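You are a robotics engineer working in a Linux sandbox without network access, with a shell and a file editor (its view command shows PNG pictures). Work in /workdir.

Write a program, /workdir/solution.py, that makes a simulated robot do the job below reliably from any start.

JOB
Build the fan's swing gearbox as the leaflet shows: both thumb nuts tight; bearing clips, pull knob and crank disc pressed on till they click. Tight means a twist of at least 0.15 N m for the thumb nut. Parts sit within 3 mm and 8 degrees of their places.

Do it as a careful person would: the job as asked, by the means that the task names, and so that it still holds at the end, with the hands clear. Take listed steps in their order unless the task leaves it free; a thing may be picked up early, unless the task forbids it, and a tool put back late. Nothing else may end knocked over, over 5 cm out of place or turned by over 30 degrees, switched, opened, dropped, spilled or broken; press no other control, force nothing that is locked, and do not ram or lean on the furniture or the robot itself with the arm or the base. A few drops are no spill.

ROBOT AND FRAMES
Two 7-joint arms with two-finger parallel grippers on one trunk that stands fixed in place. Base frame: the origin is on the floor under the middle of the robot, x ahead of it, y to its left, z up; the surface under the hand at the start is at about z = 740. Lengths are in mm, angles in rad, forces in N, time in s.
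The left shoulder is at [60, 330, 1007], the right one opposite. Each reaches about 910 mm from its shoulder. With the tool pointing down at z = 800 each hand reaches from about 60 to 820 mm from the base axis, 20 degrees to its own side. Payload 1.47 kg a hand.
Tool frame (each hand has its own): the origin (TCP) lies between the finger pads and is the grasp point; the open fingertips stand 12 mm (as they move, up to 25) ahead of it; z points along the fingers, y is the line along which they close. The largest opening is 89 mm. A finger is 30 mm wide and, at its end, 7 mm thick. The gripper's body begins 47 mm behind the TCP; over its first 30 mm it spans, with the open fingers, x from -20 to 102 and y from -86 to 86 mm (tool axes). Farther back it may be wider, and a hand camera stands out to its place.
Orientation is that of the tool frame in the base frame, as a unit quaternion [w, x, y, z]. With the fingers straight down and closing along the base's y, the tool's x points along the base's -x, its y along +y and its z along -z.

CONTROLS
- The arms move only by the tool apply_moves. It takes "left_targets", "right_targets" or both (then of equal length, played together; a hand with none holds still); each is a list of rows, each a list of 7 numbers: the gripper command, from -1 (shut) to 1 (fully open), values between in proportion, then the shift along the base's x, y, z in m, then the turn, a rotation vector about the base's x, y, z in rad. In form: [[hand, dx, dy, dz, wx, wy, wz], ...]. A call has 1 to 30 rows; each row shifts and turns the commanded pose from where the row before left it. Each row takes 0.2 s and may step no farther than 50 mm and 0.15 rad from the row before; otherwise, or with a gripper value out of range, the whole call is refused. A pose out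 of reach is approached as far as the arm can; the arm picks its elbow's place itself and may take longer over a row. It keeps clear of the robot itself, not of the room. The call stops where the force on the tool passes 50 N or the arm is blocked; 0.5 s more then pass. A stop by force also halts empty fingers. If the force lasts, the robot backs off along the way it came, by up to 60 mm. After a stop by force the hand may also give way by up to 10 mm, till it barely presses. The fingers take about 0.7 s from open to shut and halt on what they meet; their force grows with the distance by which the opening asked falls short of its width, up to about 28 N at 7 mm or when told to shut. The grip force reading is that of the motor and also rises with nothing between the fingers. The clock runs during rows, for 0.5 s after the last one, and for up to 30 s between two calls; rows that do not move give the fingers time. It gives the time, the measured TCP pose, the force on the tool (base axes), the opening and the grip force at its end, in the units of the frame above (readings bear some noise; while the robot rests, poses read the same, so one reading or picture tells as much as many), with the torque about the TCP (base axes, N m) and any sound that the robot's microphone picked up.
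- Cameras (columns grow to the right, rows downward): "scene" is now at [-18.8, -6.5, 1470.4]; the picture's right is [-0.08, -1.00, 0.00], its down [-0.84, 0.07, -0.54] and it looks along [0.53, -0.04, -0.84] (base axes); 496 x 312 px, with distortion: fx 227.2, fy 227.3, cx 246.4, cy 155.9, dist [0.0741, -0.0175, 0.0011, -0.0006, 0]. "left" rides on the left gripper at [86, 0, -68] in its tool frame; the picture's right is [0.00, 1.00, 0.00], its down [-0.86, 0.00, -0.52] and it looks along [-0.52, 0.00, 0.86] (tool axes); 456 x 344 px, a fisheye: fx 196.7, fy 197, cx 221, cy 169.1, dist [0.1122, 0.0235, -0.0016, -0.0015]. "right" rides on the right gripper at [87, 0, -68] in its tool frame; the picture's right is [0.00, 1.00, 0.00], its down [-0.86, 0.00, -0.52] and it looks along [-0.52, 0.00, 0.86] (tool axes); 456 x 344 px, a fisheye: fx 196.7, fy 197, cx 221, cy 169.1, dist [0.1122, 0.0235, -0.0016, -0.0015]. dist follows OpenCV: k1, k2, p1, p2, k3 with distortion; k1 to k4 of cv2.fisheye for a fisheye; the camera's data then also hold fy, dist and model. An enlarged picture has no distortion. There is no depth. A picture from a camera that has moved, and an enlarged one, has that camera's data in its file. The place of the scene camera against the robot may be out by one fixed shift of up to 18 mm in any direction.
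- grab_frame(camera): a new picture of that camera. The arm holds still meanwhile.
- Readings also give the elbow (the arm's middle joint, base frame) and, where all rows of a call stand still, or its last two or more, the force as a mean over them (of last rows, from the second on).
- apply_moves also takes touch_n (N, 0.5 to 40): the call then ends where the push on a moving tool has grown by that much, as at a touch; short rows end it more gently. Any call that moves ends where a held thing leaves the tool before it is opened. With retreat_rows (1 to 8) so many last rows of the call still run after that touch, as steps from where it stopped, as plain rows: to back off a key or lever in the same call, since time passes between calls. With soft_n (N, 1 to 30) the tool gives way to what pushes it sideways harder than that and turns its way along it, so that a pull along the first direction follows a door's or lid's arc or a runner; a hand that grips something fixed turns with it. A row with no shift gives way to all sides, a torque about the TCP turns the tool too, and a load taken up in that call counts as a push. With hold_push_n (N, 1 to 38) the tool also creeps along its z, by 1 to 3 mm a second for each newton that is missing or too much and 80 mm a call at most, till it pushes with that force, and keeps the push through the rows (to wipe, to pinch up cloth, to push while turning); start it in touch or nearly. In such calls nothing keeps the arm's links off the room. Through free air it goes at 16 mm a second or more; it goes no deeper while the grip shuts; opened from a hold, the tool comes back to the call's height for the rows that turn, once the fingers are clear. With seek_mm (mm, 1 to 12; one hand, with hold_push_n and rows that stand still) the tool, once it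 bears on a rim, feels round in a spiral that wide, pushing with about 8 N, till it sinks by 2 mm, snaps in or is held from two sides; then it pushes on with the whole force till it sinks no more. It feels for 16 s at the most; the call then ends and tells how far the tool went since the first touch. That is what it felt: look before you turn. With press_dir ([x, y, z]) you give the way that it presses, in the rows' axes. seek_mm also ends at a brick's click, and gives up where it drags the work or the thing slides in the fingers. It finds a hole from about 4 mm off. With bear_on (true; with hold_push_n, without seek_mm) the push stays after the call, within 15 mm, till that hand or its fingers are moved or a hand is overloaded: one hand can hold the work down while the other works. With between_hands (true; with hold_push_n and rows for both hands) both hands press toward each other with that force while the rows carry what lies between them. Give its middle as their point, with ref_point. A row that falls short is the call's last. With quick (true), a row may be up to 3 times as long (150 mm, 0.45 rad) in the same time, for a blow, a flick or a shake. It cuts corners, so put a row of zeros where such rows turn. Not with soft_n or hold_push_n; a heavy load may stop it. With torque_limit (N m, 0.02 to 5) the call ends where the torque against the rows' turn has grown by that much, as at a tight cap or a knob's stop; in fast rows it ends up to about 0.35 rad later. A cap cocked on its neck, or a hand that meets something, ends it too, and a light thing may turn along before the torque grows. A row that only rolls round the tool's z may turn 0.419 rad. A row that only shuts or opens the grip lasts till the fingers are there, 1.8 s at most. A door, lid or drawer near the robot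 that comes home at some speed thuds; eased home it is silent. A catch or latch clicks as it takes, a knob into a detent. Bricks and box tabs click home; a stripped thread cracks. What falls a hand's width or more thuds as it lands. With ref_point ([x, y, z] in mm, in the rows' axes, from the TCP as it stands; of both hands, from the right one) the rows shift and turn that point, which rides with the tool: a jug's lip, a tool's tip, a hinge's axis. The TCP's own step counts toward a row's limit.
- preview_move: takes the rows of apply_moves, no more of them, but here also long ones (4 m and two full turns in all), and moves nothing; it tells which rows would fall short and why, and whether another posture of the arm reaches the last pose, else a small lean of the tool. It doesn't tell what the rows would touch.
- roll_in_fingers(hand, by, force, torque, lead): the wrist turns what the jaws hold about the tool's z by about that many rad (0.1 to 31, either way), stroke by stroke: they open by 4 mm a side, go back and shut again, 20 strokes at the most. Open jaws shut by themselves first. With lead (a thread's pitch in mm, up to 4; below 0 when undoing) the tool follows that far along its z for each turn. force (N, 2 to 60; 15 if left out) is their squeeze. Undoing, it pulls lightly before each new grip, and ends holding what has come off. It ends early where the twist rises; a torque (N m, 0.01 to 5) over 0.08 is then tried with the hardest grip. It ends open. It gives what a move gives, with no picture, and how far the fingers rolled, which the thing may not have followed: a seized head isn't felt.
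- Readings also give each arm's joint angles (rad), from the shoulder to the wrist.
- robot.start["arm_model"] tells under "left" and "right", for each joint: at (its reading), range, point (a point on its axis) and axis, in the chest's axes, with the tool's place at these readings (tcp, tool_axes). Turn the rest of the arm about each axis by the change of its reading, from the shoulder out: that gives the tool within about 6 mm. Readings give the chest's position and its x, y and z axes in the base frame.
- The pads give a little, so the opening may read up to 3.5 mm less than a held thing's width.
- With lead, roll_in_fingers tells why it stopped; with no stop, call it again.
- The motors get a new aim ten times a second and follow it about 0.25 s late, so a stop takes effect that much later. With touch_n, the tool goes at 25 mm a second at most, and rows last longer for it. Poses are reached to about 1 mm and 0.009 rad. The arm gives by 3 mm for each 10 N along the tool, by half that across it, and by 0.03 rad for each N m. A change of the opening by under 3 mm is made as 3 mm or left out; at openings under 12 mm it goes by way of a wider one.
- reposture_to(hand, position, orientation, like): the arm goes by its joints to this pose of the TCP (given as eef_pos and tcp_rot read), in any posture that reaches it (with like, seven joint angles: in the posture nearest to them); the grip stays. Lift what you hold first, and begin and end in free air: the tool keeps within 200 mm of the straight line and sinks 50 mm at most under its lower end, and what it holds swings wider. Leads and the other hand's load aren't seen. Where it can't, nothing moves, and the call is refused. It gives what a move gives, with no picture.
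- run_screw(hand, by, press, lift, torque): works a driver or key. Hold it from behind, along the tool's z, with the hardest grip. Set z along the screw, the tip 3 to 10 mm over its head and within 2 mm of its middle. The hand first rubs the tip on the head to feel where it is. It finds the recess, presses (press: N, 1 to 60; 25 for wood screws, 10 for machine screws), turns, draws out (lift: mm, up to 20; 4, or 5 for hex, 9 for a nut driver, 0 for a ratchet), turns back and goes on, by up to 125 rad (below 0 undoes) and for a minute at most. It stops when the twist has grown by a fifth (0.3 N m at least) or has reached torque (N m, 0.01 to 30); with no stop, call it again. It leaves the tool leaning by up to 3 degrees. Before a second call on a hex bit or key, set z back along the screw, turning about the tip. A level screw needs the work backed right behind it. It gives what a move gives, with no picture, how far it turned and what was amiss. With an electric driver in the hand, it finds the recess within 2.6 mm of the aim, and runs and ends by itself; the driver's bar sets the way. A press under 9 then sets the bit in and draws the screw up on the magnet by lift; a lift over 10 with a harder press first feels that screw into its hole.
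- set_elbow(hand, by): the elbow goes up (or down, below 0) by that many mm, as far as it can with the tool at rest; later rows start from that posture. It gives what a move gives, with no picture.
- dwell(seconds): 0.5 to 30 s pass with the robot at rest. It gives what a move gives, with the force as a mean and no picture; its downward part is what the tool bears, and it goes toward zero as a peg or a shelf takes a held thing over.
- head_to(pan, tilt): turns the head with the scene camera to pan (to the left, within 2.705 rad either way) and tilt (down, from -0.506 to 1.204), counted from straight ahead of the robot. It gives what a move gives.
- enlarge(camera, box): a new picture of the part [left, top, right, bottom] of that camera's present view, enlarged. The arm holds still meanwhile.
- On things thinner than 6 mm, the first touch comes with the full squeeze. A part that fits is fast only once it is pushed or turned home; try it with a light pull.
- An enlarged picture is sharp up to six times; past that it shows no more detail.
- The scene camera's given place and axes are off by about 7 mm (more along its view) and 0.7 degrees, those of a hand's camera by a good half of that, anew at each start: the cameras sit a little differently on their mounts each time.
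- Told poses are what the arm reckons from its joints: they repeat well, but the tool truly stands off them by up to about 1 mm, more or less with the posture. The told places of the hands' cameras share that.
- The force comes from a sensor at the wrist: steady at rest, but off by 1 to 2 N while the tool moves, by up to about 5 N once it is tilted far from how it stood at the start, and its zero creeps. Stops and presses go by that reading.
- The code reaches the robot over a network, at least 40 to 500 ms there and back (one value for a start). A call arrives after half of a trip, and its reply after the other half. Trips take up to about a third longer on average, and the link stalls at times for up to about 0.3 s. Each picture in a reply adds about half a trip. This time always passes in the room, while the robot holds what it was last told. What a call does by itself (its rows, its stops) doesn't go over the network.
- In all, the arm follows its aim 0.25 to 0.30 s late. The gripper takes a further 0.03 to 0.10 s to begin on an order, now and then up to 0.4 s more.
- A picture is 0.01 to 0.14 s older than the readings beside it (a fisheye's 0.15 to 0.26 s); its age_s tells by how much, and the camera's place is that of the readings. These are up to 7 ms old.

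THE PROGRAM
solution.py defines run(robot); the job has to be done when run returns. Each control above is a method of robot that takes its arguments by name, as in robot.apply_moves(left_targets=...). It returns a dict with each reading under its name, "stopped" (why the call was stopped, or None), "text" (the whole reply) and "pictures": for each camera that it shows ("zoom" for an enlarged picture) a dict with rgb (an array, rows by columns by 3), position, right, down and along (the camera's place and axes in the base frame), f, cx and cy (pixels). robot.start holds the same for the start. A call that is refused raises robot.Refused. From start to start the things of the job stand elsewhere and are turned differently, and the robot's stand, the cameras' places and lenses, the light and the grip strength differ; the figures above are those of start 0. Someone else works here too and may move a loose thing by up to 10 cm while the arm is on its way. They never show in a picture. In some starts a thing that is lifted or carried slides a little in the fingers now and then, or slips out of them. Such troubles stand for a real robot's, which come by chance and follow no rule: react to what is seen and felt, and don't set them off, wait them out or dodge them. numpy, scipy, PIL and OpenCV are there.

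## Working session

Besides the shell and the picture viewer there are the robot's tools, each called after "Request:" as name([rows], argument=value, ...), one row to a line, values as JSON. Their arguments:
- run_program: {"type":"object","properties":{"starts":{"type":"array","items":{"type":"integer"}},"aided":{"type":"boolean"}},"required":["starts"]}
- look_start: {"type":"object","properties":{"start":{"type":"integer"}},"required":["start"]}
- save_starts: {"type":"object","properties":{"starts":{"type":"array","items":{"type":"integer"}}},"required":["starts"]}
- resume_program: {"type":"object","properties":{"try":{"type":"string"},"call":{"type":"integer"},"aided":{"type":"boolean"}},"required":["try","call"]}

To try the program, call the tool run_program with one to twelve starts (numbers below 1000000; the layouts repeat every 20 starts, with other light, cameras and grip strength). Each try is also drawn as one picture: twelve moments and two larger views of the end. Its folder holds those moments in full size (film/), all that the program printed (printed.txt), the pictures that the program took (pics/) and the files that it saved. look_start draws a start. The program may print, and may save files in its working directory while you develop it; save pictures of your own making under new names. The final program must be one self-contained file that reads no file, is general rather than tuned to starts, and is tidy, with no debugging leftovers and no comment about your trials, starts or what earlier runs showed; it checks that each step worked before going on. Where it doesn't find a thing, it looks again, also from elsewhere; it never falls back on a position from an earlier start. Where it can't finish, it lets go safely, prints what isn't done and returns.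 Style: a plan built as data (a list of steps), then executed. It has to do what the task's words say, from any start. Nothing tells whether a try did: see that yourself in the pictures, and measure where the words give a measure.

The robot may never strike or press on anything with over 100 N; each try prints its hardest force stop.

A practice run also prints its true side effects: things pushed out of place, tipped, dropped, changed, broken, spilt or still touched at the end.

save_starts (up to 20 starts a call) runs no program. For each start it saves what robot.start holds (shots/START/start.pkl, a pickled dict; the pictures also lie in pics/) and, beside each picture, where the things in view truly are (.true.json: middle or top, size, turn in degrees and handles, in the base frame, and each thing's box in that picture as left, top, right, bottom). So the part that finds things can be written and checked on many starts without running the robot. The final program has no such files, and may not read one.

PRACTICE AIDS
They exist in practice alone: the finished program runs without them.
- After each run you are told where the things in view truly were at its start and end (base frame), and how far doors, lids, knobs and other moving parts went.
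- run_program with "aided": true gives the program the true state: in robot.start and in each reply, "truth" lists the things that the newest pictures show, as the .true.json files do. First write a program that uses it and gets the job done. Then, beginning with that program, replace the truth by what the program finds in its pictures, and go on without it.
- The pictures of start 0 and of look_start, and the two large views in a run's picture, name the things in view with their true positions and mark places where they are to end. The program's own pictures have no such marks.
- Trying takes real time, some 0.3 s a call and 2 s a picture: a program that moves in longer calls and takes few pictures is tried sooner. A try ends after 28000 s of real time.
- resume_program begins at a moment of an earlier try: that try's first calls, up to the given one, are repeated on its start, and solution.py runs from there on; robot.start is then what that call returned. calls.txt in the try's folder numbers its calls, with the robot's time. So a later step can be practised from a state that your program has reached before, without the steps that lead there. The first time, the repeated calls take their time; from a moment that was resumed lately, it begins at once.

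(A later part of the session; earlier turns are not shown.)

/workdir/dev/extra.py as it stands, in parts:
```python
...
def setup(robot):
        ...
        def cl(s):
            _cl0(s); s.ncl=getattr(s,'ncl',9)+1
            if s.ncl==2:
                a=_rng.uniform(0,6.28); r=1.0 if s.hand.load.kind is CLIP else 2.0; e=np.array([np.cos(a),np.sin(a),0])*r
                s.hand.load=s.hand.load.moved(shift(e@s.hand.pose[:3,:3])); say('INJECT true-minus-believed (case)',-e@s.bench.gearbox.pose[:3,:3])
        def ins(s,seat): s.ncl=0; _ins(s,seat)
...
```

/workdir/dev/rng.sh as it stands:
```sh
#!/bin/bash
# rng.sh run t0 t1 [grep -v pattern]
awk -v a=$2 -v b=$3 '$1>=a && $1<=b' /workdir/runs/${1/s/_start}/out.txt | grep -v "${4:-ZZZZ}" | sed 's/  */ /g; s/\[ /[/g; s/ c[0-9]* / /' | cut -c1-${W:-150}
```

```bash
cd /workdir && for r in 123 131; do echo == $r; grep -A14 INJECT runs/026_start$r/out.txt | grep "INJECT\|SEEK\|RUBBED\|feel.*part\|MEASURE\|STOPPED\|HEARD" | sed 's/  */ /g; s/\[ /[/g; s/ c[0-9]* v[0-9]* / /; s/miss \[[^]]*\] F/F/; s/true-minus-believed (case)//; s/ ev .*//' | cut -c1-130; done
```

```text
== 123
 440 INJECT  [-0.15 1.99 0. ]
 443 feel TOUCH part [-46.4 0.2 22.2] low 17.3 F [0.2 -0.1 -0.9]
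 449 RUBBED part [-46.6 -0.7 20.3] low 15.4 [-2. 0.3 0.7]
 450 feel TOUCH part [-46.5 -0.3 21. ] low 16.1 F [-0.6 -0.1 -0.9]
 453 feel TOUCH part [-47.5 1.2 22.3] low 17.4 F [0. -0.4 -0.6]
 458 RUBBED part [-47.2 -0.2 20.9] low 16.0 [-2.3 -1.2 0. ]
 460 feel TOUCH part [-47.8 -0.2 20.5] low 15.6 F [-2.4 -0.2 -0.1]
 462 feel TOUCH part [-44.6 1.6 23.1] low 18.1 F [0.1 -0.3 -0.5]
 468 RUBBED part [-44.3 0.6 22.2] low 17.3 [-0.3 -0.4 -0.3]
 469 feel TOUCH part [-44.8 0.8 22.2] low 17.2 F [-0.2 0.1 -0.4]
 472 feel TOUCH part [-47.2 -1.4 22.6] low 17.7 F [0.2 0.2 -0.8]
 478 RUBBED part [-46.8 -1.6 21. ] low 16.1 [2. 0.3 -0.4]
 479 feel TOUCH part [-46.9 -1.6 20.9] low 16.0 F [0.8 0.4 -0.7]
 481 feel TOUCH part [-46.9 1.9 22.2] low 17.3 F [-0.1 0.2 -0.3]
 487 RUBBED part [-44.9 2. 21.7] low 16.8 [0.7 -1.2 1.5]
 583 INJECT  [-0.29 -0.96 0. ]
 586 feel TOUCH part [-45.9 19.2 25.9] low 20.0 F [0.3 -0.1 -0.6]
 592 RUBBED part [-46.9 18.9 23.9] low 18.0 [-0.3 1.9 -0.4]
 593 feel TOUCH part [-46.8 19.1 22.4] low 16.5 F [-0.2 0.3 -0.9]
 606 MEASURE bearing clip True miss [0.2 0.2 1.8] ang 0.8
 623 HEARD heard: snap
 718 INJECT  [0.79 -0.61 0. ]
 722 feel TOUCH part [-46. -18.9 25.1] low 19.2 F [0.4 -0.8 -0.3]
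 727 RUBBED part [-45.5 -18.5 25. ] low 19.1 [-0.4 -1.4 2.8]
 728 feel TOUCH part [-45.7 -18.7 25. ] low 19.1 F [-0.2 -0.4 -0.3]
 731 feel TOUCH part [-48.2 -18.9 25.1] low 19.3 F [0.2 -0.8 -0.8]
 737 RUBBED part [-48.3 -18.5 25.2] low 19.3 [-0.6 -0.1 3.4]
 738 feel TOUCH part [-48.7 -18.6 25.1] low 19.3 F [0. -0.2 0.1]
 741 feel TOUCH part [-44.7 -19.8 24.9] low 18.9 F [0.2 -0.6 -0.5]
 747 RUBBED part [-45. -19.7 24.9] low 19.0 [0.5 -1.6 2. ]
 748 feel TOUCH part [-45.6 -20. 25.1] low 19.2 F [0.3 -0.3 -0.1]
 750 feel TOUCH part [-48.2 -18.3 24.9] low 19.0 F [-0.1 -0.5 -0.5]
 756 RUBBED part [-48. -18. 24.9] low 19.0 [0.2 -1.1 2.9]
 757 feel TOUCH part [-48.2 -18.1 24.9] low 19.0 F [0.1 -0.2 0.1]
 760 feel TOUCH part [-45.3 -19.3 25.1] low 19.2 F [0.1 -0.4 -0.6]
 766 RUBBED part [-44.9 -19.7 25.1] low 19.2 [0.1 -0.3 1.9]
 940 INJECT  [-0.31 -0.95 0. ]
 944 feel TOUCH part [-46.1 -19.2 24.9] low 19.0 F [0.2 -0.8 -1.1]
 950 RUBBED part [-46.3 -19. 24.9] low 19.1 [-0.7 -0.2 3.7]
 951 feel TOUCH part [-46.6 -19.1 24.3] low 18.5 F [0. -0.5 -1. ]
 953 feel TOUCH part [-47.2 -18.8 24.5] low 18.7 F [-0.1 -0.9 -1.4]
 959 RUBBED part [-46.9 -18.6 23.2] low 17.3 [0.2 -0.4 -1.1]
 960 feel TOUCH part [-47.5 -18.5 21.6] low 15.7 F [1.2 -1.1 -0.9]
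 971 MEASURE bearing clip True miss [-0.2 -0.2 1.2] ang 0.8
1032 INJECT  [1.84 0.79 0. ]
1036 feel TOUCH part [-1.5 0.9 27.2] low 10.1 F [0.1 -0.3 -0.3]
1042 RUBBED part [-2.8 -0.3 24.9] low 7.8 [-0.9 1.8 -0.6]
1043 feel TOUCH part [-2.5 -0.1 22.5] low 5.4 F [0. 0.2 -1.1]
1045 feel free part [-2.4 0.4 19.3] low 2.2 F [-2.3 1.4 1.8]
1058 MEASURE short brass axle True miss [0.3 0.2 0.3] ang 1.0
1094 INJECT  [0.91 1.78 0. ]
1097 feel TOUCH part [-25.7 0.4 37.2] low 10.2 F [0.2 -0.2 -0.8]
1103 RUBBED part [-25. -0.6 35.8] low 8.8 [-2.1 0.6 0. ]
1104 feel TOUCH part [-25.2 -0.5 35.8] low 8.8 F [-0.4 -0.3 -0.8]
1107 feel TOUCH part [-27.2 1.4 37. ] low 10.0 F [0.1 -0.4 -0.9]
1113 RUBBED part [-26.4 -0.3 36. ] low 9.0 [-2. -1.4 -0.2]
1114 feel TOUCH part [-26.7 -0. 36.3] low 9.3 F [-1. -0.7 -0.6]
1116 feel TOUCH part [-24.4 0.9 37. ] low 10.0 F [-0.1 -0.4 -0.9]
1122 RUBBED part [-24.9 1.1 37. ] low 10.0 [-1.1 0.4 3.1]
1124 feel TOUCH part [-25. 1. 37.] low 10.0 F [-0.2 -0.5 0. ]
1126 feel TOUCH part [-25.3 -1.3 35.7] low 8.7 F [-0.1 -0.2 -1.3]
1132 RUBBED part [-24.6 -1.9 33.6] low 6.6 [1.3 0.1 -1.2]
1133 feel free part [-24.3 -1.6 28.8] low 1.8 F [-0.4 0.9 1.9]
1144 MEASURE long steel axle True miss [-0. -0. 0.2] ang 0.6
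1179 INJECT  [-1.75 -0.96 0. ]
1183 feel TOUCH part [25.8 0.5 35.2] low 8.2 F [0.7 -1.3 -1.9]
1189 RUBBED part [24.9 0.1 33.9] low 6.9 [0.6 0.7 -1.7]
1190 feel TOUCH part [25.4 0.4 29.2] low 2.2 F [0.2 -0.3 -1.2]
1200 MEASURE long steel axle True miss [0.1 0. 0.1] ang 0.2
1248 INJECT  [1.05 1.7 0. ]
1252 feel TOUCH part [-24.9 0.4 64.4] low 55.9 F [0.1 -0.5 -0.6]
1258 RUBBED part [-25. 0.3 64.3] low 55.8 [0. -0.5 3. ]
1259 feel TOUCH part [-24.7 0.9 64.4] low 55.9 F [-0.2 -0.4 0.2]
1262 feel TOUCH part [-28. -0.3 64.3] low 55.7 F [0.1 -0.5 -0.5]
1268 RUBBED part [-27.9 -0.5 64.2] low 55.6 [0. -0.5 2. ]
1269 feel TOUCH part [-27.9 -0.4 64.3] low 55.7 F [0.1 -0.5 0.4]
1272 feel TOUCH part [-23.4 0.5 64.4] low 55.9 F [0. -0.4 -0.4]
1277 RUBBED part [-23.5 -0.5 64.4] low 55.9 [-0.1 -0.4 2.9]
1279 feel TOUCH part [-23. -0.1 64.4] low 55.8 F [-0.2 -0.5 0.2]
1284 feel free part [-26.1 -2.4 18.6] low 10.0 F [-0.4 -0.4 -0.9]
1295 MEASURE white worm wheel True miss [0.7 -0.2 0.1] ang 2.9
1325 INJECT  [-0.64 1.89 0. ]
1328 feel TOUCH part [-1.5 0.6 47.9] low 36.0 F [0. -0.3 -0.5]
1334 RUBBED part [-2.2 -0.3 47.8] low 35.9 [0.2 -0.5 1.7]
1335 feel TOUCH part [-2.2 -0.1 47.8] low 35.9 F [0. -0.5 0.2]
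1338 feel TOUCH part [-3.4 0.3 48.1] low 36.2 F [0.1 -0.1 -0.7]
1344 RUBBED part [-3.5 0.8 48. ] low 36.1 [0. -0.3 1.7]
1345 feel TOUCH part [-3.3 -0.1 48. ] low 36.1 F [0.2 -0.3 0.1]
1348 feel TOUCH part [0.1 0.4 47.9] low 36.0 F [0.3 -0.4 -0.5]
1354 RUBBED part [0.1 0.2 47.7] low 35.8 [-0.1 0. 2.7]
1355 feel TOUCH part [-0.1 0.3 47.8] low 35.9 F [0. -0.3 -0.1]
1359 feel TOUCH part [-1.7 -1.7 30.2] low 18.3 F [-0.2 -0.9 0. ]
1361 feel TOUCH part [-0.3 -1.8 29.4] low 17.5 F [0.1 -1.6 -1.8]
1364 feel TOUCH part [-1.1 -1.6 22.1] low 10.2 F [0.5 -1.9 -0.3]
1375 MEASURE yellow double gear True miss [-0.1 -1.1 1.1] ang 2.1
1410 INJECT  [0.38 -1.96 0. ]
1414 feel TOUCH part [24.8 -0.2 64.3] low 55.8 F [0.1 -0.5 -0.2]
1420 RUBBED part [25.3 0.5 64.1] low 55.6 [0. -0.4 1.7]
1421 feel TOUCH part [24.5 -0.2 64.4] low 56.0 F [0.1 -0.3 0.6]
1424 feel TOUCH part [23.6 -0.1 64.3] low 55.8 F [-0.1 -0.3 -0.3]
1429 RUBBED part [24.2 1. 64.1] low 55.7 [0.1 -0.5 2.7]
1431 feel TOUCH part [24.5 0.7 64.3] low 55.8 F [0. -0.1 0.3]
1433 feel TOUCH part [26.4 -0. 64.3] low 55.9 F [0.1 -0.4 -0.3]
1439 RUBBED part [25.9 -0.6 64.3] low 55.9 [-0.1 -0.3 2.6]
1440 feel TOUCH part [26.3 -0.2 64.4] low 56.0 F [0. -0.2 0.4]
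1443 feel TOUCH part [24.9 -2.3 64.4] low 56.0 F [0.2 -0.3 -0.1]
1449 RUBBED part [25.4 -2. 64.4] low 56.0 [0.2 -0.3 2.9]
1450 feel TOUCH part [25.2 -1.8 64.4] low 55.9 F [-0.1 -0.2 0.3]
1457 feel TOUCH part [25.2 1.4 18.6] low 10.1 F [0. -0.4 -0.5]
1504 INJECT  [-2. -0.07 0. ]
1510 feel TOUCH part [25.6 1.3 32. ] low 27.9 F [-1. -1.2 -0.1]
1513 feel TOUCH part [25.3 1.4 31.9] low 27.8 F [-1.4 -1.2 -0.5]
1523 MEASURE large red gear True miss [0.2 0.5 0.2] ang 2.0
1559 INJECT  [-0.51 1.94 0. ]
1563 feel TOUCH part [-25.5 0.8 60.5] low 55.9 F [-1.3 -1.3 -0.3]
1569 RUBBED part [-25.4 -0.4 60.5] low 55.9 [-1.4 -1. 2.4]
1570 feel TOUCH part [-26.3 0.2 60.6] low 56.0 F [-1.2 -1.2 0.2]
1572 feel TOUCH part [-27.1 0.1 60.5] low 56.0 F [-1.4 -1.1 -0.1]
1578 RUBBED part [-27.1 0.1 60.4] low 55.9 [-1.5 -0.9 3.1]
1580 feel TOUCH part [-27.1 0.2 60.4] low 55.9 F [-1.4 -1.3 0.7]
1584 feel TOUCH part [-24.1 0.1 31.9] low 27.3 F [-1.7 -1. -0.2]
1595 MEASURE clutch sleeve True miss [-0.4 1. -0.5] ang 0.5
== 131
 413 INJECT  [-0.14 1.99 0. ]
 416 feel TOUCH part [-45.9 -0.2 21.6] low 16.6 F [-0.3 -0.4 0.3]
 422 RUBBED part [-45.6 -0.6 20.3] low 15.3 [0.5 -0.7 1. ]
 423 feel free part [-45.7 -0.3 16.9] low 11.9 F [-1.8 -0.5 5.6]
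 431 MEASURE steel worm True miss [-0.3 -0.4 0.2] ang 1.4
 467 INJECT  [-0.3 -0.95 0. ]
 470 feel TOUCH part [-46.4 19.1 22.1] low 16.1 F [-0.4 0. 1. ]
 482 MEASURE bearing clip True miss [0.4 -0. 1.4] ang 0.9
 504 HEARD heard: snap
 546 INJECT  [0.79 -0.61 0. ]
 550 feel TOUCH part [-46.8 -19.3 21.8] low 15.9 F [0.3 0.3 0.4]
 559 MEASURE bearing clip True miss [0.3 -0.2 1.7] ang 0.5
 575 HEARD heard: snap
 583 MEASURE bearing clip True miss [-0.1 -0.4 1.2] ang 1.7
 628 INJECT  [-0.63 -1.9 0. ]
 631 feel TOUCH part [-1.5 0.5 26.6] low 9.6 F [0.4 -0.2 0.2]
 637 RUBBED part [-0.9 0.5 25.8] low 8.8 [1.3 -1.4 1.6]
 638 feel TOUCH part [-1.8 0.1 25.5] low 8.5 F [0.1 0. -0.3]
 641 feel TOUCH part [-1.9 -1.8 27. ] low 10.0 F [0. 0. 0.5]
 646 RUBBED part [-0.7 -3. 27.2] low 10.2 [-1.1 -0.9 2.8]
 648 feel TOUCH part [-1.2 -3. 27.1] low 10.1 F [-0.1 -0.2 0.1]
 650 feel TOUCH part [-1.9 2.7 26.7] low 9.7 F [0. -0.2 0.3]
 656 RUBBED part [-1.3 1. 24.7] low 7.7 [-3. -0.9 -0.5]
 657 feel TOUCH part [-1.5 1.7 21.5] low 4.5 F [-2.2 0. 0. ]
 659 feel TOUCH part [-1.2 2. 21.9] low 4.9 F [-1. -0.1 0. ]
 662 feel TOUCH part [-1.4 2.3 18.7] low 1.7 F [-0.4 -1. -0.1]
 672 MEASURE short brass axle True miss [-0.1 0. 0.1] ang 0.2
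 703 INJECT  [1.84 0.77 0. ]
 706 feel TOUCH part [-27. -0.2 35. ] low 8.0 F [0.2 0.3 -0.3]
 712 RUBBED part [-25.4 -0.1 33.5] low 6.5 [-1.4 0.6 0. ]
 714 feel TOUCH part [-25.9 0.1 28.9] low 1.9 F [-0.2 -0.1 -0.1]
 721 MEASURE long steel axle True miss [-0.1 0.1 0.5] ang 1.0
 749 INJECT  [0.91 1.78 0. ]
 752 feel TOUCH part [25.4 0.9 37.2] low 10.2 F [0.2 0.1 0.2]
 758 RUBBED part [25.8 -1. 35.7] low 8.6 [-2.2 1.1 1.1]
 759 feel TOUCH part [25.8 -0.9 35.8] low 8.7 F [-1. 0.5 0.5]
 762 feel TOUCH part [23. 1.7 36.9] low 9.9 F [0.4 0.1 -0.1]
 768 RUBBED part [23.6 1. 37.3] low 10.3 [-0.2 -0.6 2.9]
 769 feel TOUCH part [23.5 0.8 37.3] low 10.3 F [0.4 0.1 0.8]
 771 feel TOUCH part [26.9 0.6 37.1] low 10.1 F [0.4 0.1 0.1]
 777 RUBBED part [26.9 -0.6 36.1] low 9.1 [-1.4 1.3 0.8]
 778 feel TOUCH part [27. -0.5 36.2] low 9.2 F [-0.5 0.4 0.4]
 780 feel TOUCH part [25.4 -1.3 35.5] low 8.5 F [-0.1 -0.2 0.2]
 786 RUBBED part [25.7 -1.2 34.2] low 7.2 [0. -0.2 -0.2]
 788 feel TOUCH part [25.7 -1.3 29.2] low 2.2 F [-0.1 -0.4 0.1]
 796 MEASURE long steel axle True miss [-0.1 0.2 0.3] ang 0.6
 886 INJECT  [-1.76 -0.94 0. ]
 890 feel TOUCH part [-25.4 0.3 64.3] low 55.7 F [0.3 0.2 0.4]
 895 RUBBED part [-25.3 0.5 64.2] low 55.6 [0. 0.1 2.5]
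 896 feel TOUCH part [-25.3 0.7 64.5] low 55.9 F [0.2 0.3 1.2]
 899 feel TOUCH part [-27.3 -0.4 64.5] low 56.0 F [0. 0.1 0.6]
 905 RUBBED part [-27.5 -0.3 64.4] low 55.8 [0. 0.2 2.6]
 906 feel TOUCH part [-27.4 -0.2 64.5] low 56.0 F [0. 0.4 0.9]
 911 feel free part [-23.8 0.5 19.3] low 10.7 F [0.4 0.3 -0.1]
 921 MEASURE white worm wheel True miss [0.7 -0.3 -0.4] ang 2.6
 961 INJECT  [1.07 1.69 0. ]
 966 feel TOUCH part [-2. -0.7 24.9] low 13.0 F [-0.6 0.3 -0.6]
 969 feel TOUCH part [-1.9 -0.7 22.4] low 10.5 F [-1.2 0.6 0. ]
 977 MEASURE yellow double gear True miss [-0.1 -0.5 1.1] ang 2.4
1010 INJECT  [-0.62 1.9 0. ]
1017 feel TOUCH part [26.1 -1.1 18.5] low 10.1 F [-0.2 -0.7 0.3]
1027 MEASURE gear spacer True miss [-0.3 0.2 0.3] ang 2.2
1070 INJECT  [0.36 -1.97 0. ]
1073 feel TOUCH part [24.7 0.5 61. ] low 56.9 F [0.1 -0.3 0.1]
1079 RUBBED part [24.7 0.5 60.9] low 56.8 [0.3 -0.6 3.8]
1080 feel TOUCH part [24.3 0.3 61. ] low 56.9 F [0.2 -0.8 0.9]
1082 feel TOUCH part [24.3 0.2 61.4] low 57.3 F [0.1 -0.6 0.1]
1088 RUBBED part [24. -0.3 61.3] low 57.2 [0.2 -0.6 2.5]
1089 feel TOUCH part [23.9 -0.2 61.4] low 57.3 F [0.3 -0.6 1. ]
1091 feel TOUCH part [26.9 -0.2 61.2] low 57.1 F [0.1 -0.3 0.4]
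1097 RUBBED part [27.7 0.7 61.2] low 57.1 [0.4 -0.5 2.7]
1098 feel TOUCH part [26.8 0.1 61.2] low 57.1 F [0.4 -0.8 1. ]
1100 feel TOUCH part [25.4 -1.5 61.2] low 57.1 F [0.3 -0.6 0.3]
1106 RUBBED part [25.2 -1.4 61.1] low 57.1 [0.4 -0.8 3.6]
1107 feel TOUCH part [25.9 -1.1 61.2] low 57.1 F [0.5 -0.4 0.9]
1112 feel TOUCH part [25. 1.7 38.2] low 34.1 F [0. -0.9 0.1]
1114 feel TOUCH part [25.1 1.5 37.4] low 33.4 F [0.3 -0.9 -0.1]
1181 INJECT  [-2. -0.05 0. ]
1184 feel TOUCH part [-25.8 -0.4 60.2] low 55.7 F [0.6 0.3 0.2]
1190 RUBBED part [-25.5 0. 60.2] low 55.7 [0.3 0.1 2.5]
1191 feel TOUCH part [-25.7 -0.6 60. ] low 55.5 F [0.3 0.2 1. ]
1194 feel TOUCH part [-27.3 0.6 60.3] low 55.8 F [0.5 0.2 0.2]
1199 RUBBED part [-26.8 0.6 60.2] low 55.7 [0.2 0.1 2.7]
1200 feel TOUCH part [-27.2 0.8 60.1] low 55.6 F [0.5 0.3 0.6]
1205 feel TOUCH part [-23.6 -0.2 31.2] low 26.7 F [0.4 0.3 0. ]
1213 MEASURE clutch sleeve True miss [-0.3 0. -0.5] ang 0.4
```

```bash
cd /workdir && dev/rng.sh 026s134 330 600 "track review\|locate [^l]" | cut -c1-160; W=200 dev/rng.sh 026s125 413 445 "locate" | awk 'NR<6 || NR>8' | head -12;  W=200 dev/rng.sh 026s131 796 875 "locate\|review" | awk '!/set_elbow/ || ++n%4==0'
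```

```text
 344 v55 locate long steel axle at [612.3 212. 776.3] lean 6 yaw -74.9 err [0.3 -3. 1.3] ev [0.79 0.66 117.63] merit 6.6 OK 2.1s
 350 v57 locate long steel axle at [612. 255.9 776.8] lean 6 yaw -77.9 err [-0. -3.1 1.8] ev [0.82 0.64 117.76] merit 6.8 OK 2.8s
 369 v61 SURVEY missing [] board [501.49 -1.01 748. ] 0.03 leaflet [725.46 -17.31 740. ] -4.69 420s
 369 v61 STEP put in the first steel axle real 547 cpu 119
 369 v61 grasp long steel axle 0.65 left w6 o20 pitch -0 tip [0. 0. 36.5] tool [611.4 215.4 810.3] yaw 105 tilt 6 0.4s
 380 v62 track glance long steel axle at [612. 211.3 776.3] lean 6 yaw -258.4 err [0. -3.7 1.3] ev [0.7 0.43 68.56] moved [-0.26 -0.7 0. ]
 384 v62 feel free tips [-212.1 76.8 60.4] miss [0.5 0.1 -0.6] F [0.3 0.3 -0.2]
 384 v63 track glance long steel axle at [612.3 211.6 776.3] lean 6 yaw -258.7 err [0.3 -3.4 1.3] ev [0.69 0.48 92.66] moved [0.24 0.33 0. ]
 386 v63 feel free tips [-213.1 76.7 36.9] miss [0.1 0.8 -0.6] F [0.3 0.4 -0.2]
 387 v63 opening 6.0 asked 0
 392 v64 load [0.1 0. 0.1] pitch -0.0 [0.41 0.07 35.07] err [0.1 -3.5 1.2]
 392 v64 goal [536.5 24.4 811. ] yaw -90 tilt 0 lean 0 0.0s
 400 v65 track glance gear case at [536.1 -0.2 774.6] lean 0 yaw -90.0 err ? ev [0.74 0.92 1866.68] moved [-0.56 -0.14 0.08]
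 403 v66 load [-0.1 -0. -0.1] pitch 0.0 [0.46 -0.27 34.94] err [-0.8 2. 0.4]
 407 v66 feel free part [-25.4 0. 41.7] low 14.7 miss [0.2 -0. 0. ] F [-0.1 0.1 -0.2]
 407 v67 track glance gear case at [536.5 -0.7 774.6] lean 0 yaw -90.1 err ? ev [0.71 0.79 1310.36] moved [0.35 -0.49 0.05]
 407 v68 load [-0.1 0. -0.1] pitch -0.0 [0.4 -0.1 35.07] err [-0.8 2.1 0.9]
 410 v68 feel TOUCH part [-25.3 -0.2 37.8] low 10.8 miss [-0.1 -0.1 11.3] F [0.2 0.5 0. ]
 416 v68 RUBBED part [-25.5 -0.6 37.8] low 10.8 [-0.9 1.2 3.8]
 417 v68 feel TOUCH part [-25.6 -0.5 37.7] low 10.7 miss [-0.3 0.3 12.7] F [0. 0.8 0.4]
 419 v68 feel TOUCH part [-26.7 0.7 37.6] low 10.6 miss [0.6 -0.5 11.1] F [0.2 0.6 0.1]
 425 v68 RUBBED part [-26.4 0.4 37.6] low 10.6 [0.6 -0.6 2.6]
 426 v68 feel TOUCH part [-26.7 0. 37.5] low 10.5 miss [-0.7 0. 12.5] F [-0.1 0.3 0.9]
 428 v68 feel TOUCH part [-23.9 1. 37.4] low 10.4 miss [0.9 0.3 10.9] F [0.2 0.4 -0.1]
 434 v68 RUBBED part [-24. 1. 35.8] low 8.8 [0.3 -0.3 -0.2]
 435 v68 feel TOUCH part [-23.4 0.9 33.2] low 6.2 miss [-0.1 -0.5 6.6] F [0. 0.3 0.3]
 438 v68 feel TOUCH part [-26.2 -1.1 36.6] low 9.6 miss [0.6 0.8 10.1] F [0.2 0.5 -0.4]
 444 v68 RUBBED part [-26.1 -1. 35.5] low 8.5 [0.2 0.3 -0.2]
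 445 v68 feel TOUCH part [-26. -1.5 32.8] low 5.8 miss [-0.4 -0.2 6.7] F [0.4 0.5 0.2]
 447 v68 feel TOUCH part [-25.9 -1.2 32.9] low 5.9 miss [0.2 -0.2 6.4] F [-0.1 0.3 0. ]
 450 v68 feel TOUCH part [-25.9 -0.7 32.7] low 5.7 miss [0.5 -0. 6.1] F [0.1 0.2 -0.1]
 452 v68 feel TOUCH part [-25.8 -1.1 32.7] low 5.7 miss [-0.4 -0.1 6.2] F [-0.2 0.5 0.1]
 454 v68 feel TOUCH part [-25.7 -1. 32.7] low 5.7 miss [0.1 -0.2 6.1] F [0.2 0.2 0.1]
 462 v70 track measure gearbox at [536.6 -0.5 775.2] lean 0 yaw -90.0 err ? ev [0.76 0.98 2692.19] moved [0.09 0.25 0.61]
 462 v70 MEASURE long steel axle True miss [0.2 0.1 0.9] ang 1.4 ev [0.2 -0.03 171.24] err [10.7 -8.2 17.6]
 462 v70 PRINT Trying to put in the first steel axle: the long steel axle is not in its seat.
 473 v73 grasp long steel axle 0.65 left w6 o20 pitch -0 tip [0. 0. 36.5] tool [611.2 259.4 810.8] yaw 102 tilt 6 0.1s
 484 v74 track glance long steel axle at [611.8 255.4 776.8] lean 6 yaw -261.3 err [-0.2 -3.6 1.8] ev [0.71 0.43 68.47] moved [-0.16 -0.54 0. ]
 487 v74 feel free tips [-257.5 74.7 61.7] miss [-0.2 0.2 0.2] F [0.4 0.1 0.2]
 487 v75 track glance long steel axle at [611.8 255.2 776.8] lean 6 yaw -261.4 err [-0.2 -3.8 1.8] ev [0.65 0.42 92.01] moved [-0.05 -0.2 0. ]
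 489 v75 feel free tips [-257.9 74.6 37.8] miss [-0.3 0.7 -0.2] F [0.2 0.5 -0.3]
 491 v75 opening 6.0 asked 0
 493 v76 load [0.2 0. 0.2] pitch -0.0 [0.42 0. 34.98] err [0.1 -4.2 1.3]
 493 v76 goal [536.4 24.4 811.4] yaw 60 tilt 0 lean 0 0.0s
 497 v77 track glance gearbox at [536.4 -0.3 774.6] lean 0 yaw -90.0 err ? ev [0.75 0.93 1895.13] moved [0.02 0.63 0.13]
 500 v78 load [-0. 0. -0.] pitch -0.0 [0.4 0.02 34.97] err [-2. -3.7 1. ]
 504 v78 feel free part [-25.3 -0.4 42. ] low 15.0 miss [-0.4 -0.2 0.3] F [0.4 0.5 0.2]
 504 v79 track glance gearbox at [536.4 -0.1 774.5] lean 0 yaw -90.1 err ? ev [0.63 0.92 1821.3 ] moved [0.01 0.17 -0.11]
 504 v80 load [0.2 0. 0.1] pitch -0.0 [0.4 0.1 35.46] err [-3. -4.2 2. ]
 507 v80 feel TOUCH part [-25.4 -0.2 38.1] low 11.1 miss [-0.3 -0.1 11.6] F [0.1 0.4 0.3]
 512 v80 RUBBED part [-24.3 -0.8 37.9] low 10.9 [-0.5 -0.8 2.7]
 514 v80 feel TOUCH part [-24.9 -1.2 37.8] low 10.8 miss [-0.9 -0.4 12.6] F [-0.1 0. 0.9]
 516 v80 feel TOUCH part [-28.2 0.7 34.1] low 7.1 miss [0.6 0.9 7.6] F [0.1 0.7 0.4]
 522 v80 RUBBED part [-27.8 0.4 33.9] low 6.9 [-1. 0.7 3.4]
 523 v80 feel TOUCH part [-27.9 0.1 33.9] low 6.9 miss [-0.5 -0.3 8.7] F [0. 0.4 0.7]
 526 v80 feel TOUCH part [-23.5 0.9 37.8] low 10.8 miss [0.9 -0.2 11.3] F [-0.1 0.4 0. ]
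 531 v80 RUBBED part [-22.9 0.1 37.8] low 10.8 [-1.3 -0.4 3.5]
 532 v80 feel TOUCH part [-23.1 0.2 37.8] low 10.8 miss [-0.6 -0.4 12.8] F [-0.3 -0.1 0.9]
 535 v80 feel TOUCH part [-25.8 -0.8 37.6] low 10.6 miss [0.9 0.3 11.1] F [0. 0.1 0. ]
 540 v80 RUBBED part [-24.9 -1.5 35.8] low 8.8 [0. 0.7 -0.1]
 542 v80 feel TOUCH part [-26. -1.2 33.2] low 6.2 miss [-0.4 0.4 6.4] F [0.3 0.5 -0.2]
 545 v80 feel TOUCH part [-25.2 2.1 33.1] low 6.1 miss [0.2 -0.1 6.6] F [-0.3 0.1 0. ]
 551 v80 RUBBED part [-24.4 1.9 33.1] low 6.1 [-0.9 0.3 3.3]
 552 v80 feel TOUCH part [-24.7 1.6 33.1] low 6.1 miss [-0.5 -0.5 8.1] F [-0.3 -0.1 0.8]
 554 v80 feel TOUCH part [-27.8 2.9 33.2] low 6.2 miss [1.1 0.3 6.7] F [0.2 0.6 0.2]
 560 v80 RUBBED part [-28. 1.9 32.8] low 5.8 [-1.4 0.6 3.4]
 561 v80 feel TOUCH part [-28.3 1.6 32.7] low 5.7 miss [-1.3 0.5 7.3] F [-0.4 0.5 0.6]
 564 v80 feel TOUCH part [-27.8 3.1 32.9] low 5.9 miss [1.6 -0.6 6.4] F [-0.2 0.1 -0.4]
 566 v80 feel TOUCH part [-27.7 2.4 32.8] low 5.8 miss [-0.7 -0.1 6.2] F [-0.6 0.6 0.7]
 568 v80 feel TOUCH part [-28.7 2.6 32.7] low 5.7 miss [0.3 0.9 6. ] F [-0.9 0.4 1.1]
 570 v80 feel TOUCH part [-28.6 2.7 32.6] low 5.6 miss [0.2 -0.2 6.2] F [-0.1 0.4 -0.3]
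 578 v82 track measure gearbox at [536.6 -0.2 775. ] lean 0 yaw -90.1 err ? ev [0.73 0.89 2423. ] moved [0.16 -0.05 0.45]
 578 v82 MEASURE long steel axle True miss [0.5 0.8 0.6] ang 2.7 ev [0.19 0.03 168.89] err [13.5 -9.2 17.1]
 578 v82 PRINT Trying to put in the first steel axle: the long steel axle is not in its seat.
 594 v87 locate long steel axle at [621. 250.2 758.3] lean 90 yaw -269.9 err [97. 216.2 -2.7] ev [0.53 0.01 216.49] merit 1.7 no 1.0s
 413 v70 track measure gearbox at [437.8 0.6 774.4] lean 0 yaw -90.0 err [0.8 0.6 0.4] ev [0.77 0.95 2845.88] moved [0.17 -0.29 0.02]
 413 v70 MEASURE steel worm True miss [-0.2 0.8 0.4] ang 1.5 ev [0.47 0.05 282.76] err [0.6 1.3 -0. ]
 413 v70 STEP put on the first bearing clip real 584 cpu 102
 413 v70 grasp bearing clip none 0.7s
 413 v70 grasp bearing clip 6.05 left w19 o33 pitch 75 tip [0.4 0. 13.2] tool [274.8 284.7 776.8] yaw -27 tilt -15 3.4s
 428 v71 set_elbow left aim [275. 284.6 842.4] yaw -27 tilt -15 is [275.4 285.2 841.8] yaw -27 tilt -9 [-0.08 -1.01 0.39 3.16 0.51 0.86 2.53] q7 -1.34
 429 v71 set_elbow left aim [275. 284.6 842.4] yaw -27 tilt -15 is [275.4 285.2 841.8] yaw -27 tilt -9 [-0.08 -1.01 0.39 3.16 0.51 0.86 2.53] q7 -1.34
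 433 v71 reposture_to left aim [380. 280. 1060.] yaw -27 tilt -0 is [380.9 279.6 1060.8] yaw -27 tilt -0 [-0.34 -0.58 0.37 2.26 0.2 1.43 2.63] q7 2.71
 438 v71 set_elbow left aim [275. 284.6 842.4] yaw -27 tilt -15 is [274.6 284. 842. ] yaw -27 tilt -8 [-0.1 -1.01 0.44 3.15 0.54 0.88 2.52] q7 -1.34
 440 v71 set_elbow left aim [275. 284.6 842.4] yaw -27 tilt -15 is [274.4 284. 842.1] yaw -27 tilt -9 [-0.07 -1.02 0.4 3.16 0.51 0.87 2.53] q7 -1.34
 442 v71 set_elbow left aim [275. 284.6 842.4] yaw -27 tilt -15 is [274.4 284.1 842. ] yaw -27 tilt -9 [-0.07 -1.02 0.4 3.16 0.51 0.87 2.53] q7 -1.34
 444 v71 set_elbow left aim [275. 284.6 842.4] yaw -27 tilt -15 is [274.4 284.2 842. ] yaw -27 tilt -9 [-0.07 -1.02 0.4 3.16 0.51 0.87 2.53] q7 -1.34
 796 v123 track measure gearbox at [439.1 0.1 776.2] lean 0 yaw -90.3 err ? ev [0.77 0.98 1831.28] moved [0.3 -0.41 -0.01]
 796 v123 MEASURE long steel axle True miss [-0.1 0.2 0.3] ang 0.6 ev [0.76 -0.06 166.01] err [0.2 -0.2 0.3]
 796 v123 STEP put on the worm wheel real 1085 cpu 150
 796 v123 grasp white worm wheel 2.97 left w31 o45 pitch -0 tip [7.5 0. 3. ] tool [250.1 348.7 775.6] yaw 105 tilt 0 3.2s
 807 v124 track glance white worm wheel at [252.3 342.1 756.5] lean 0 yaw -255.0 err [0.3 0.1 0.5] ev [0.74 0.61 277.62] moved [0.23 0.72 0. ]
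 821 v124 set_elbow left aim [250.3 349.4 839.8] yaw 105 tilt 0 is [246.7 360.9 840.4] yaw 25 tilt 0 [-0.54 -1.06 0.53 3.12 0.52 1.08 3.06] q7 2.74
 826 v124 reposture_to left aim [380. 280. 1060.] yaw 25 tilt -0 is [380.2 280.4 1059.6] yaw 25 tilt -0 [-1.36 -1.16 0.82 2.19 0.77 1.85 2.89] q7 -2.55
 838 v124 set_elbow left aim [250.3 349.4 839.8] yaw 105 tilt 0 is [278.5 337.6 891.7] yaw 66 tilt 1 [-1.58 -2.02 0.93 2.79 1.1 2.22 3.06] q7 2.74
 838 v124 PRINT Trying to put on the worm wheel: the left hand does not get to its goal.
 846 v124 set_elbow left aim [241. 348. 1010.5] yaw -30 tilt -0 is [271.3 339.7 916.3] yaw 46 tilt -0 [-1.1 -1.45 0.81 2.83 0.81 1.66 3.06] q7 2.51
 850 v124 reposture_to left aim [380. 280. 1060.] yaw 46 tilt -0 is [380.3 280.2 1059.9] yaw 46 tilt 0 [-1.77 -1.53 0.71 2.12 0.98 2.25 2.95] q7 -2.20
 856 v125 grasp white worm wheel 2.97 left w31 o45 pitch -0 tip [7.5 0. 3. ] tool [254.2 334.9 775.6] yaw -75 tilt -0 1.7s
 862 v126 track glance white worm wheel at [251.9 341.8 756.5] lean 0 yaw -75.0 err [-0.1 -0.2 0.5] ev [0.79 0.53 277.44] moved [-0.36 -0.38 0. ]
 868 v126 feel free tips [-333.4 -187.5 21.1] miss [-0.4 -0.1 -0.2] F [0. 0.3 -0.2]
 868 v127 track glance white worm wheel at [252.4 341.8 756.5] lean 0 yaw -75.0 err [0.4 -0.2 0.5] ev [0.56 0.54 267.81] moved [0.55 -0.03 0. ]
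 870 v127 feel free tips [-333.6 -186.8 4.3] miss [-0.3 0.2 0. ] F [0.3 0.3 0. ]
 871 v127 opening 30.7 asked 24.2
 874 v128 load [0.3 -0. 0.3] pitch -0.0 [0.63 0.55 174.31] err [0.1 0.4 0.1]
 874 v128 goal [439.2 17.9 789.7] yaw -90 tilt 0 lean 0 0.0s
```

```bash
cd /workdir && wc -l src/*.py
```

```text
  119 src/a_base.py
   63 src/b_kin.py
  147 src/c_shape.py
  176 src/d_parts.py
  396 src/e_vision.py
  156 src/f_hand.py
  181 src/g_bench.py
  126 src/h_plan.py
  271 src/i_crew.py
  271 src/j_fit.py
   51 src/y_plan.py
   23 src/z_run.py
 1980 total
```

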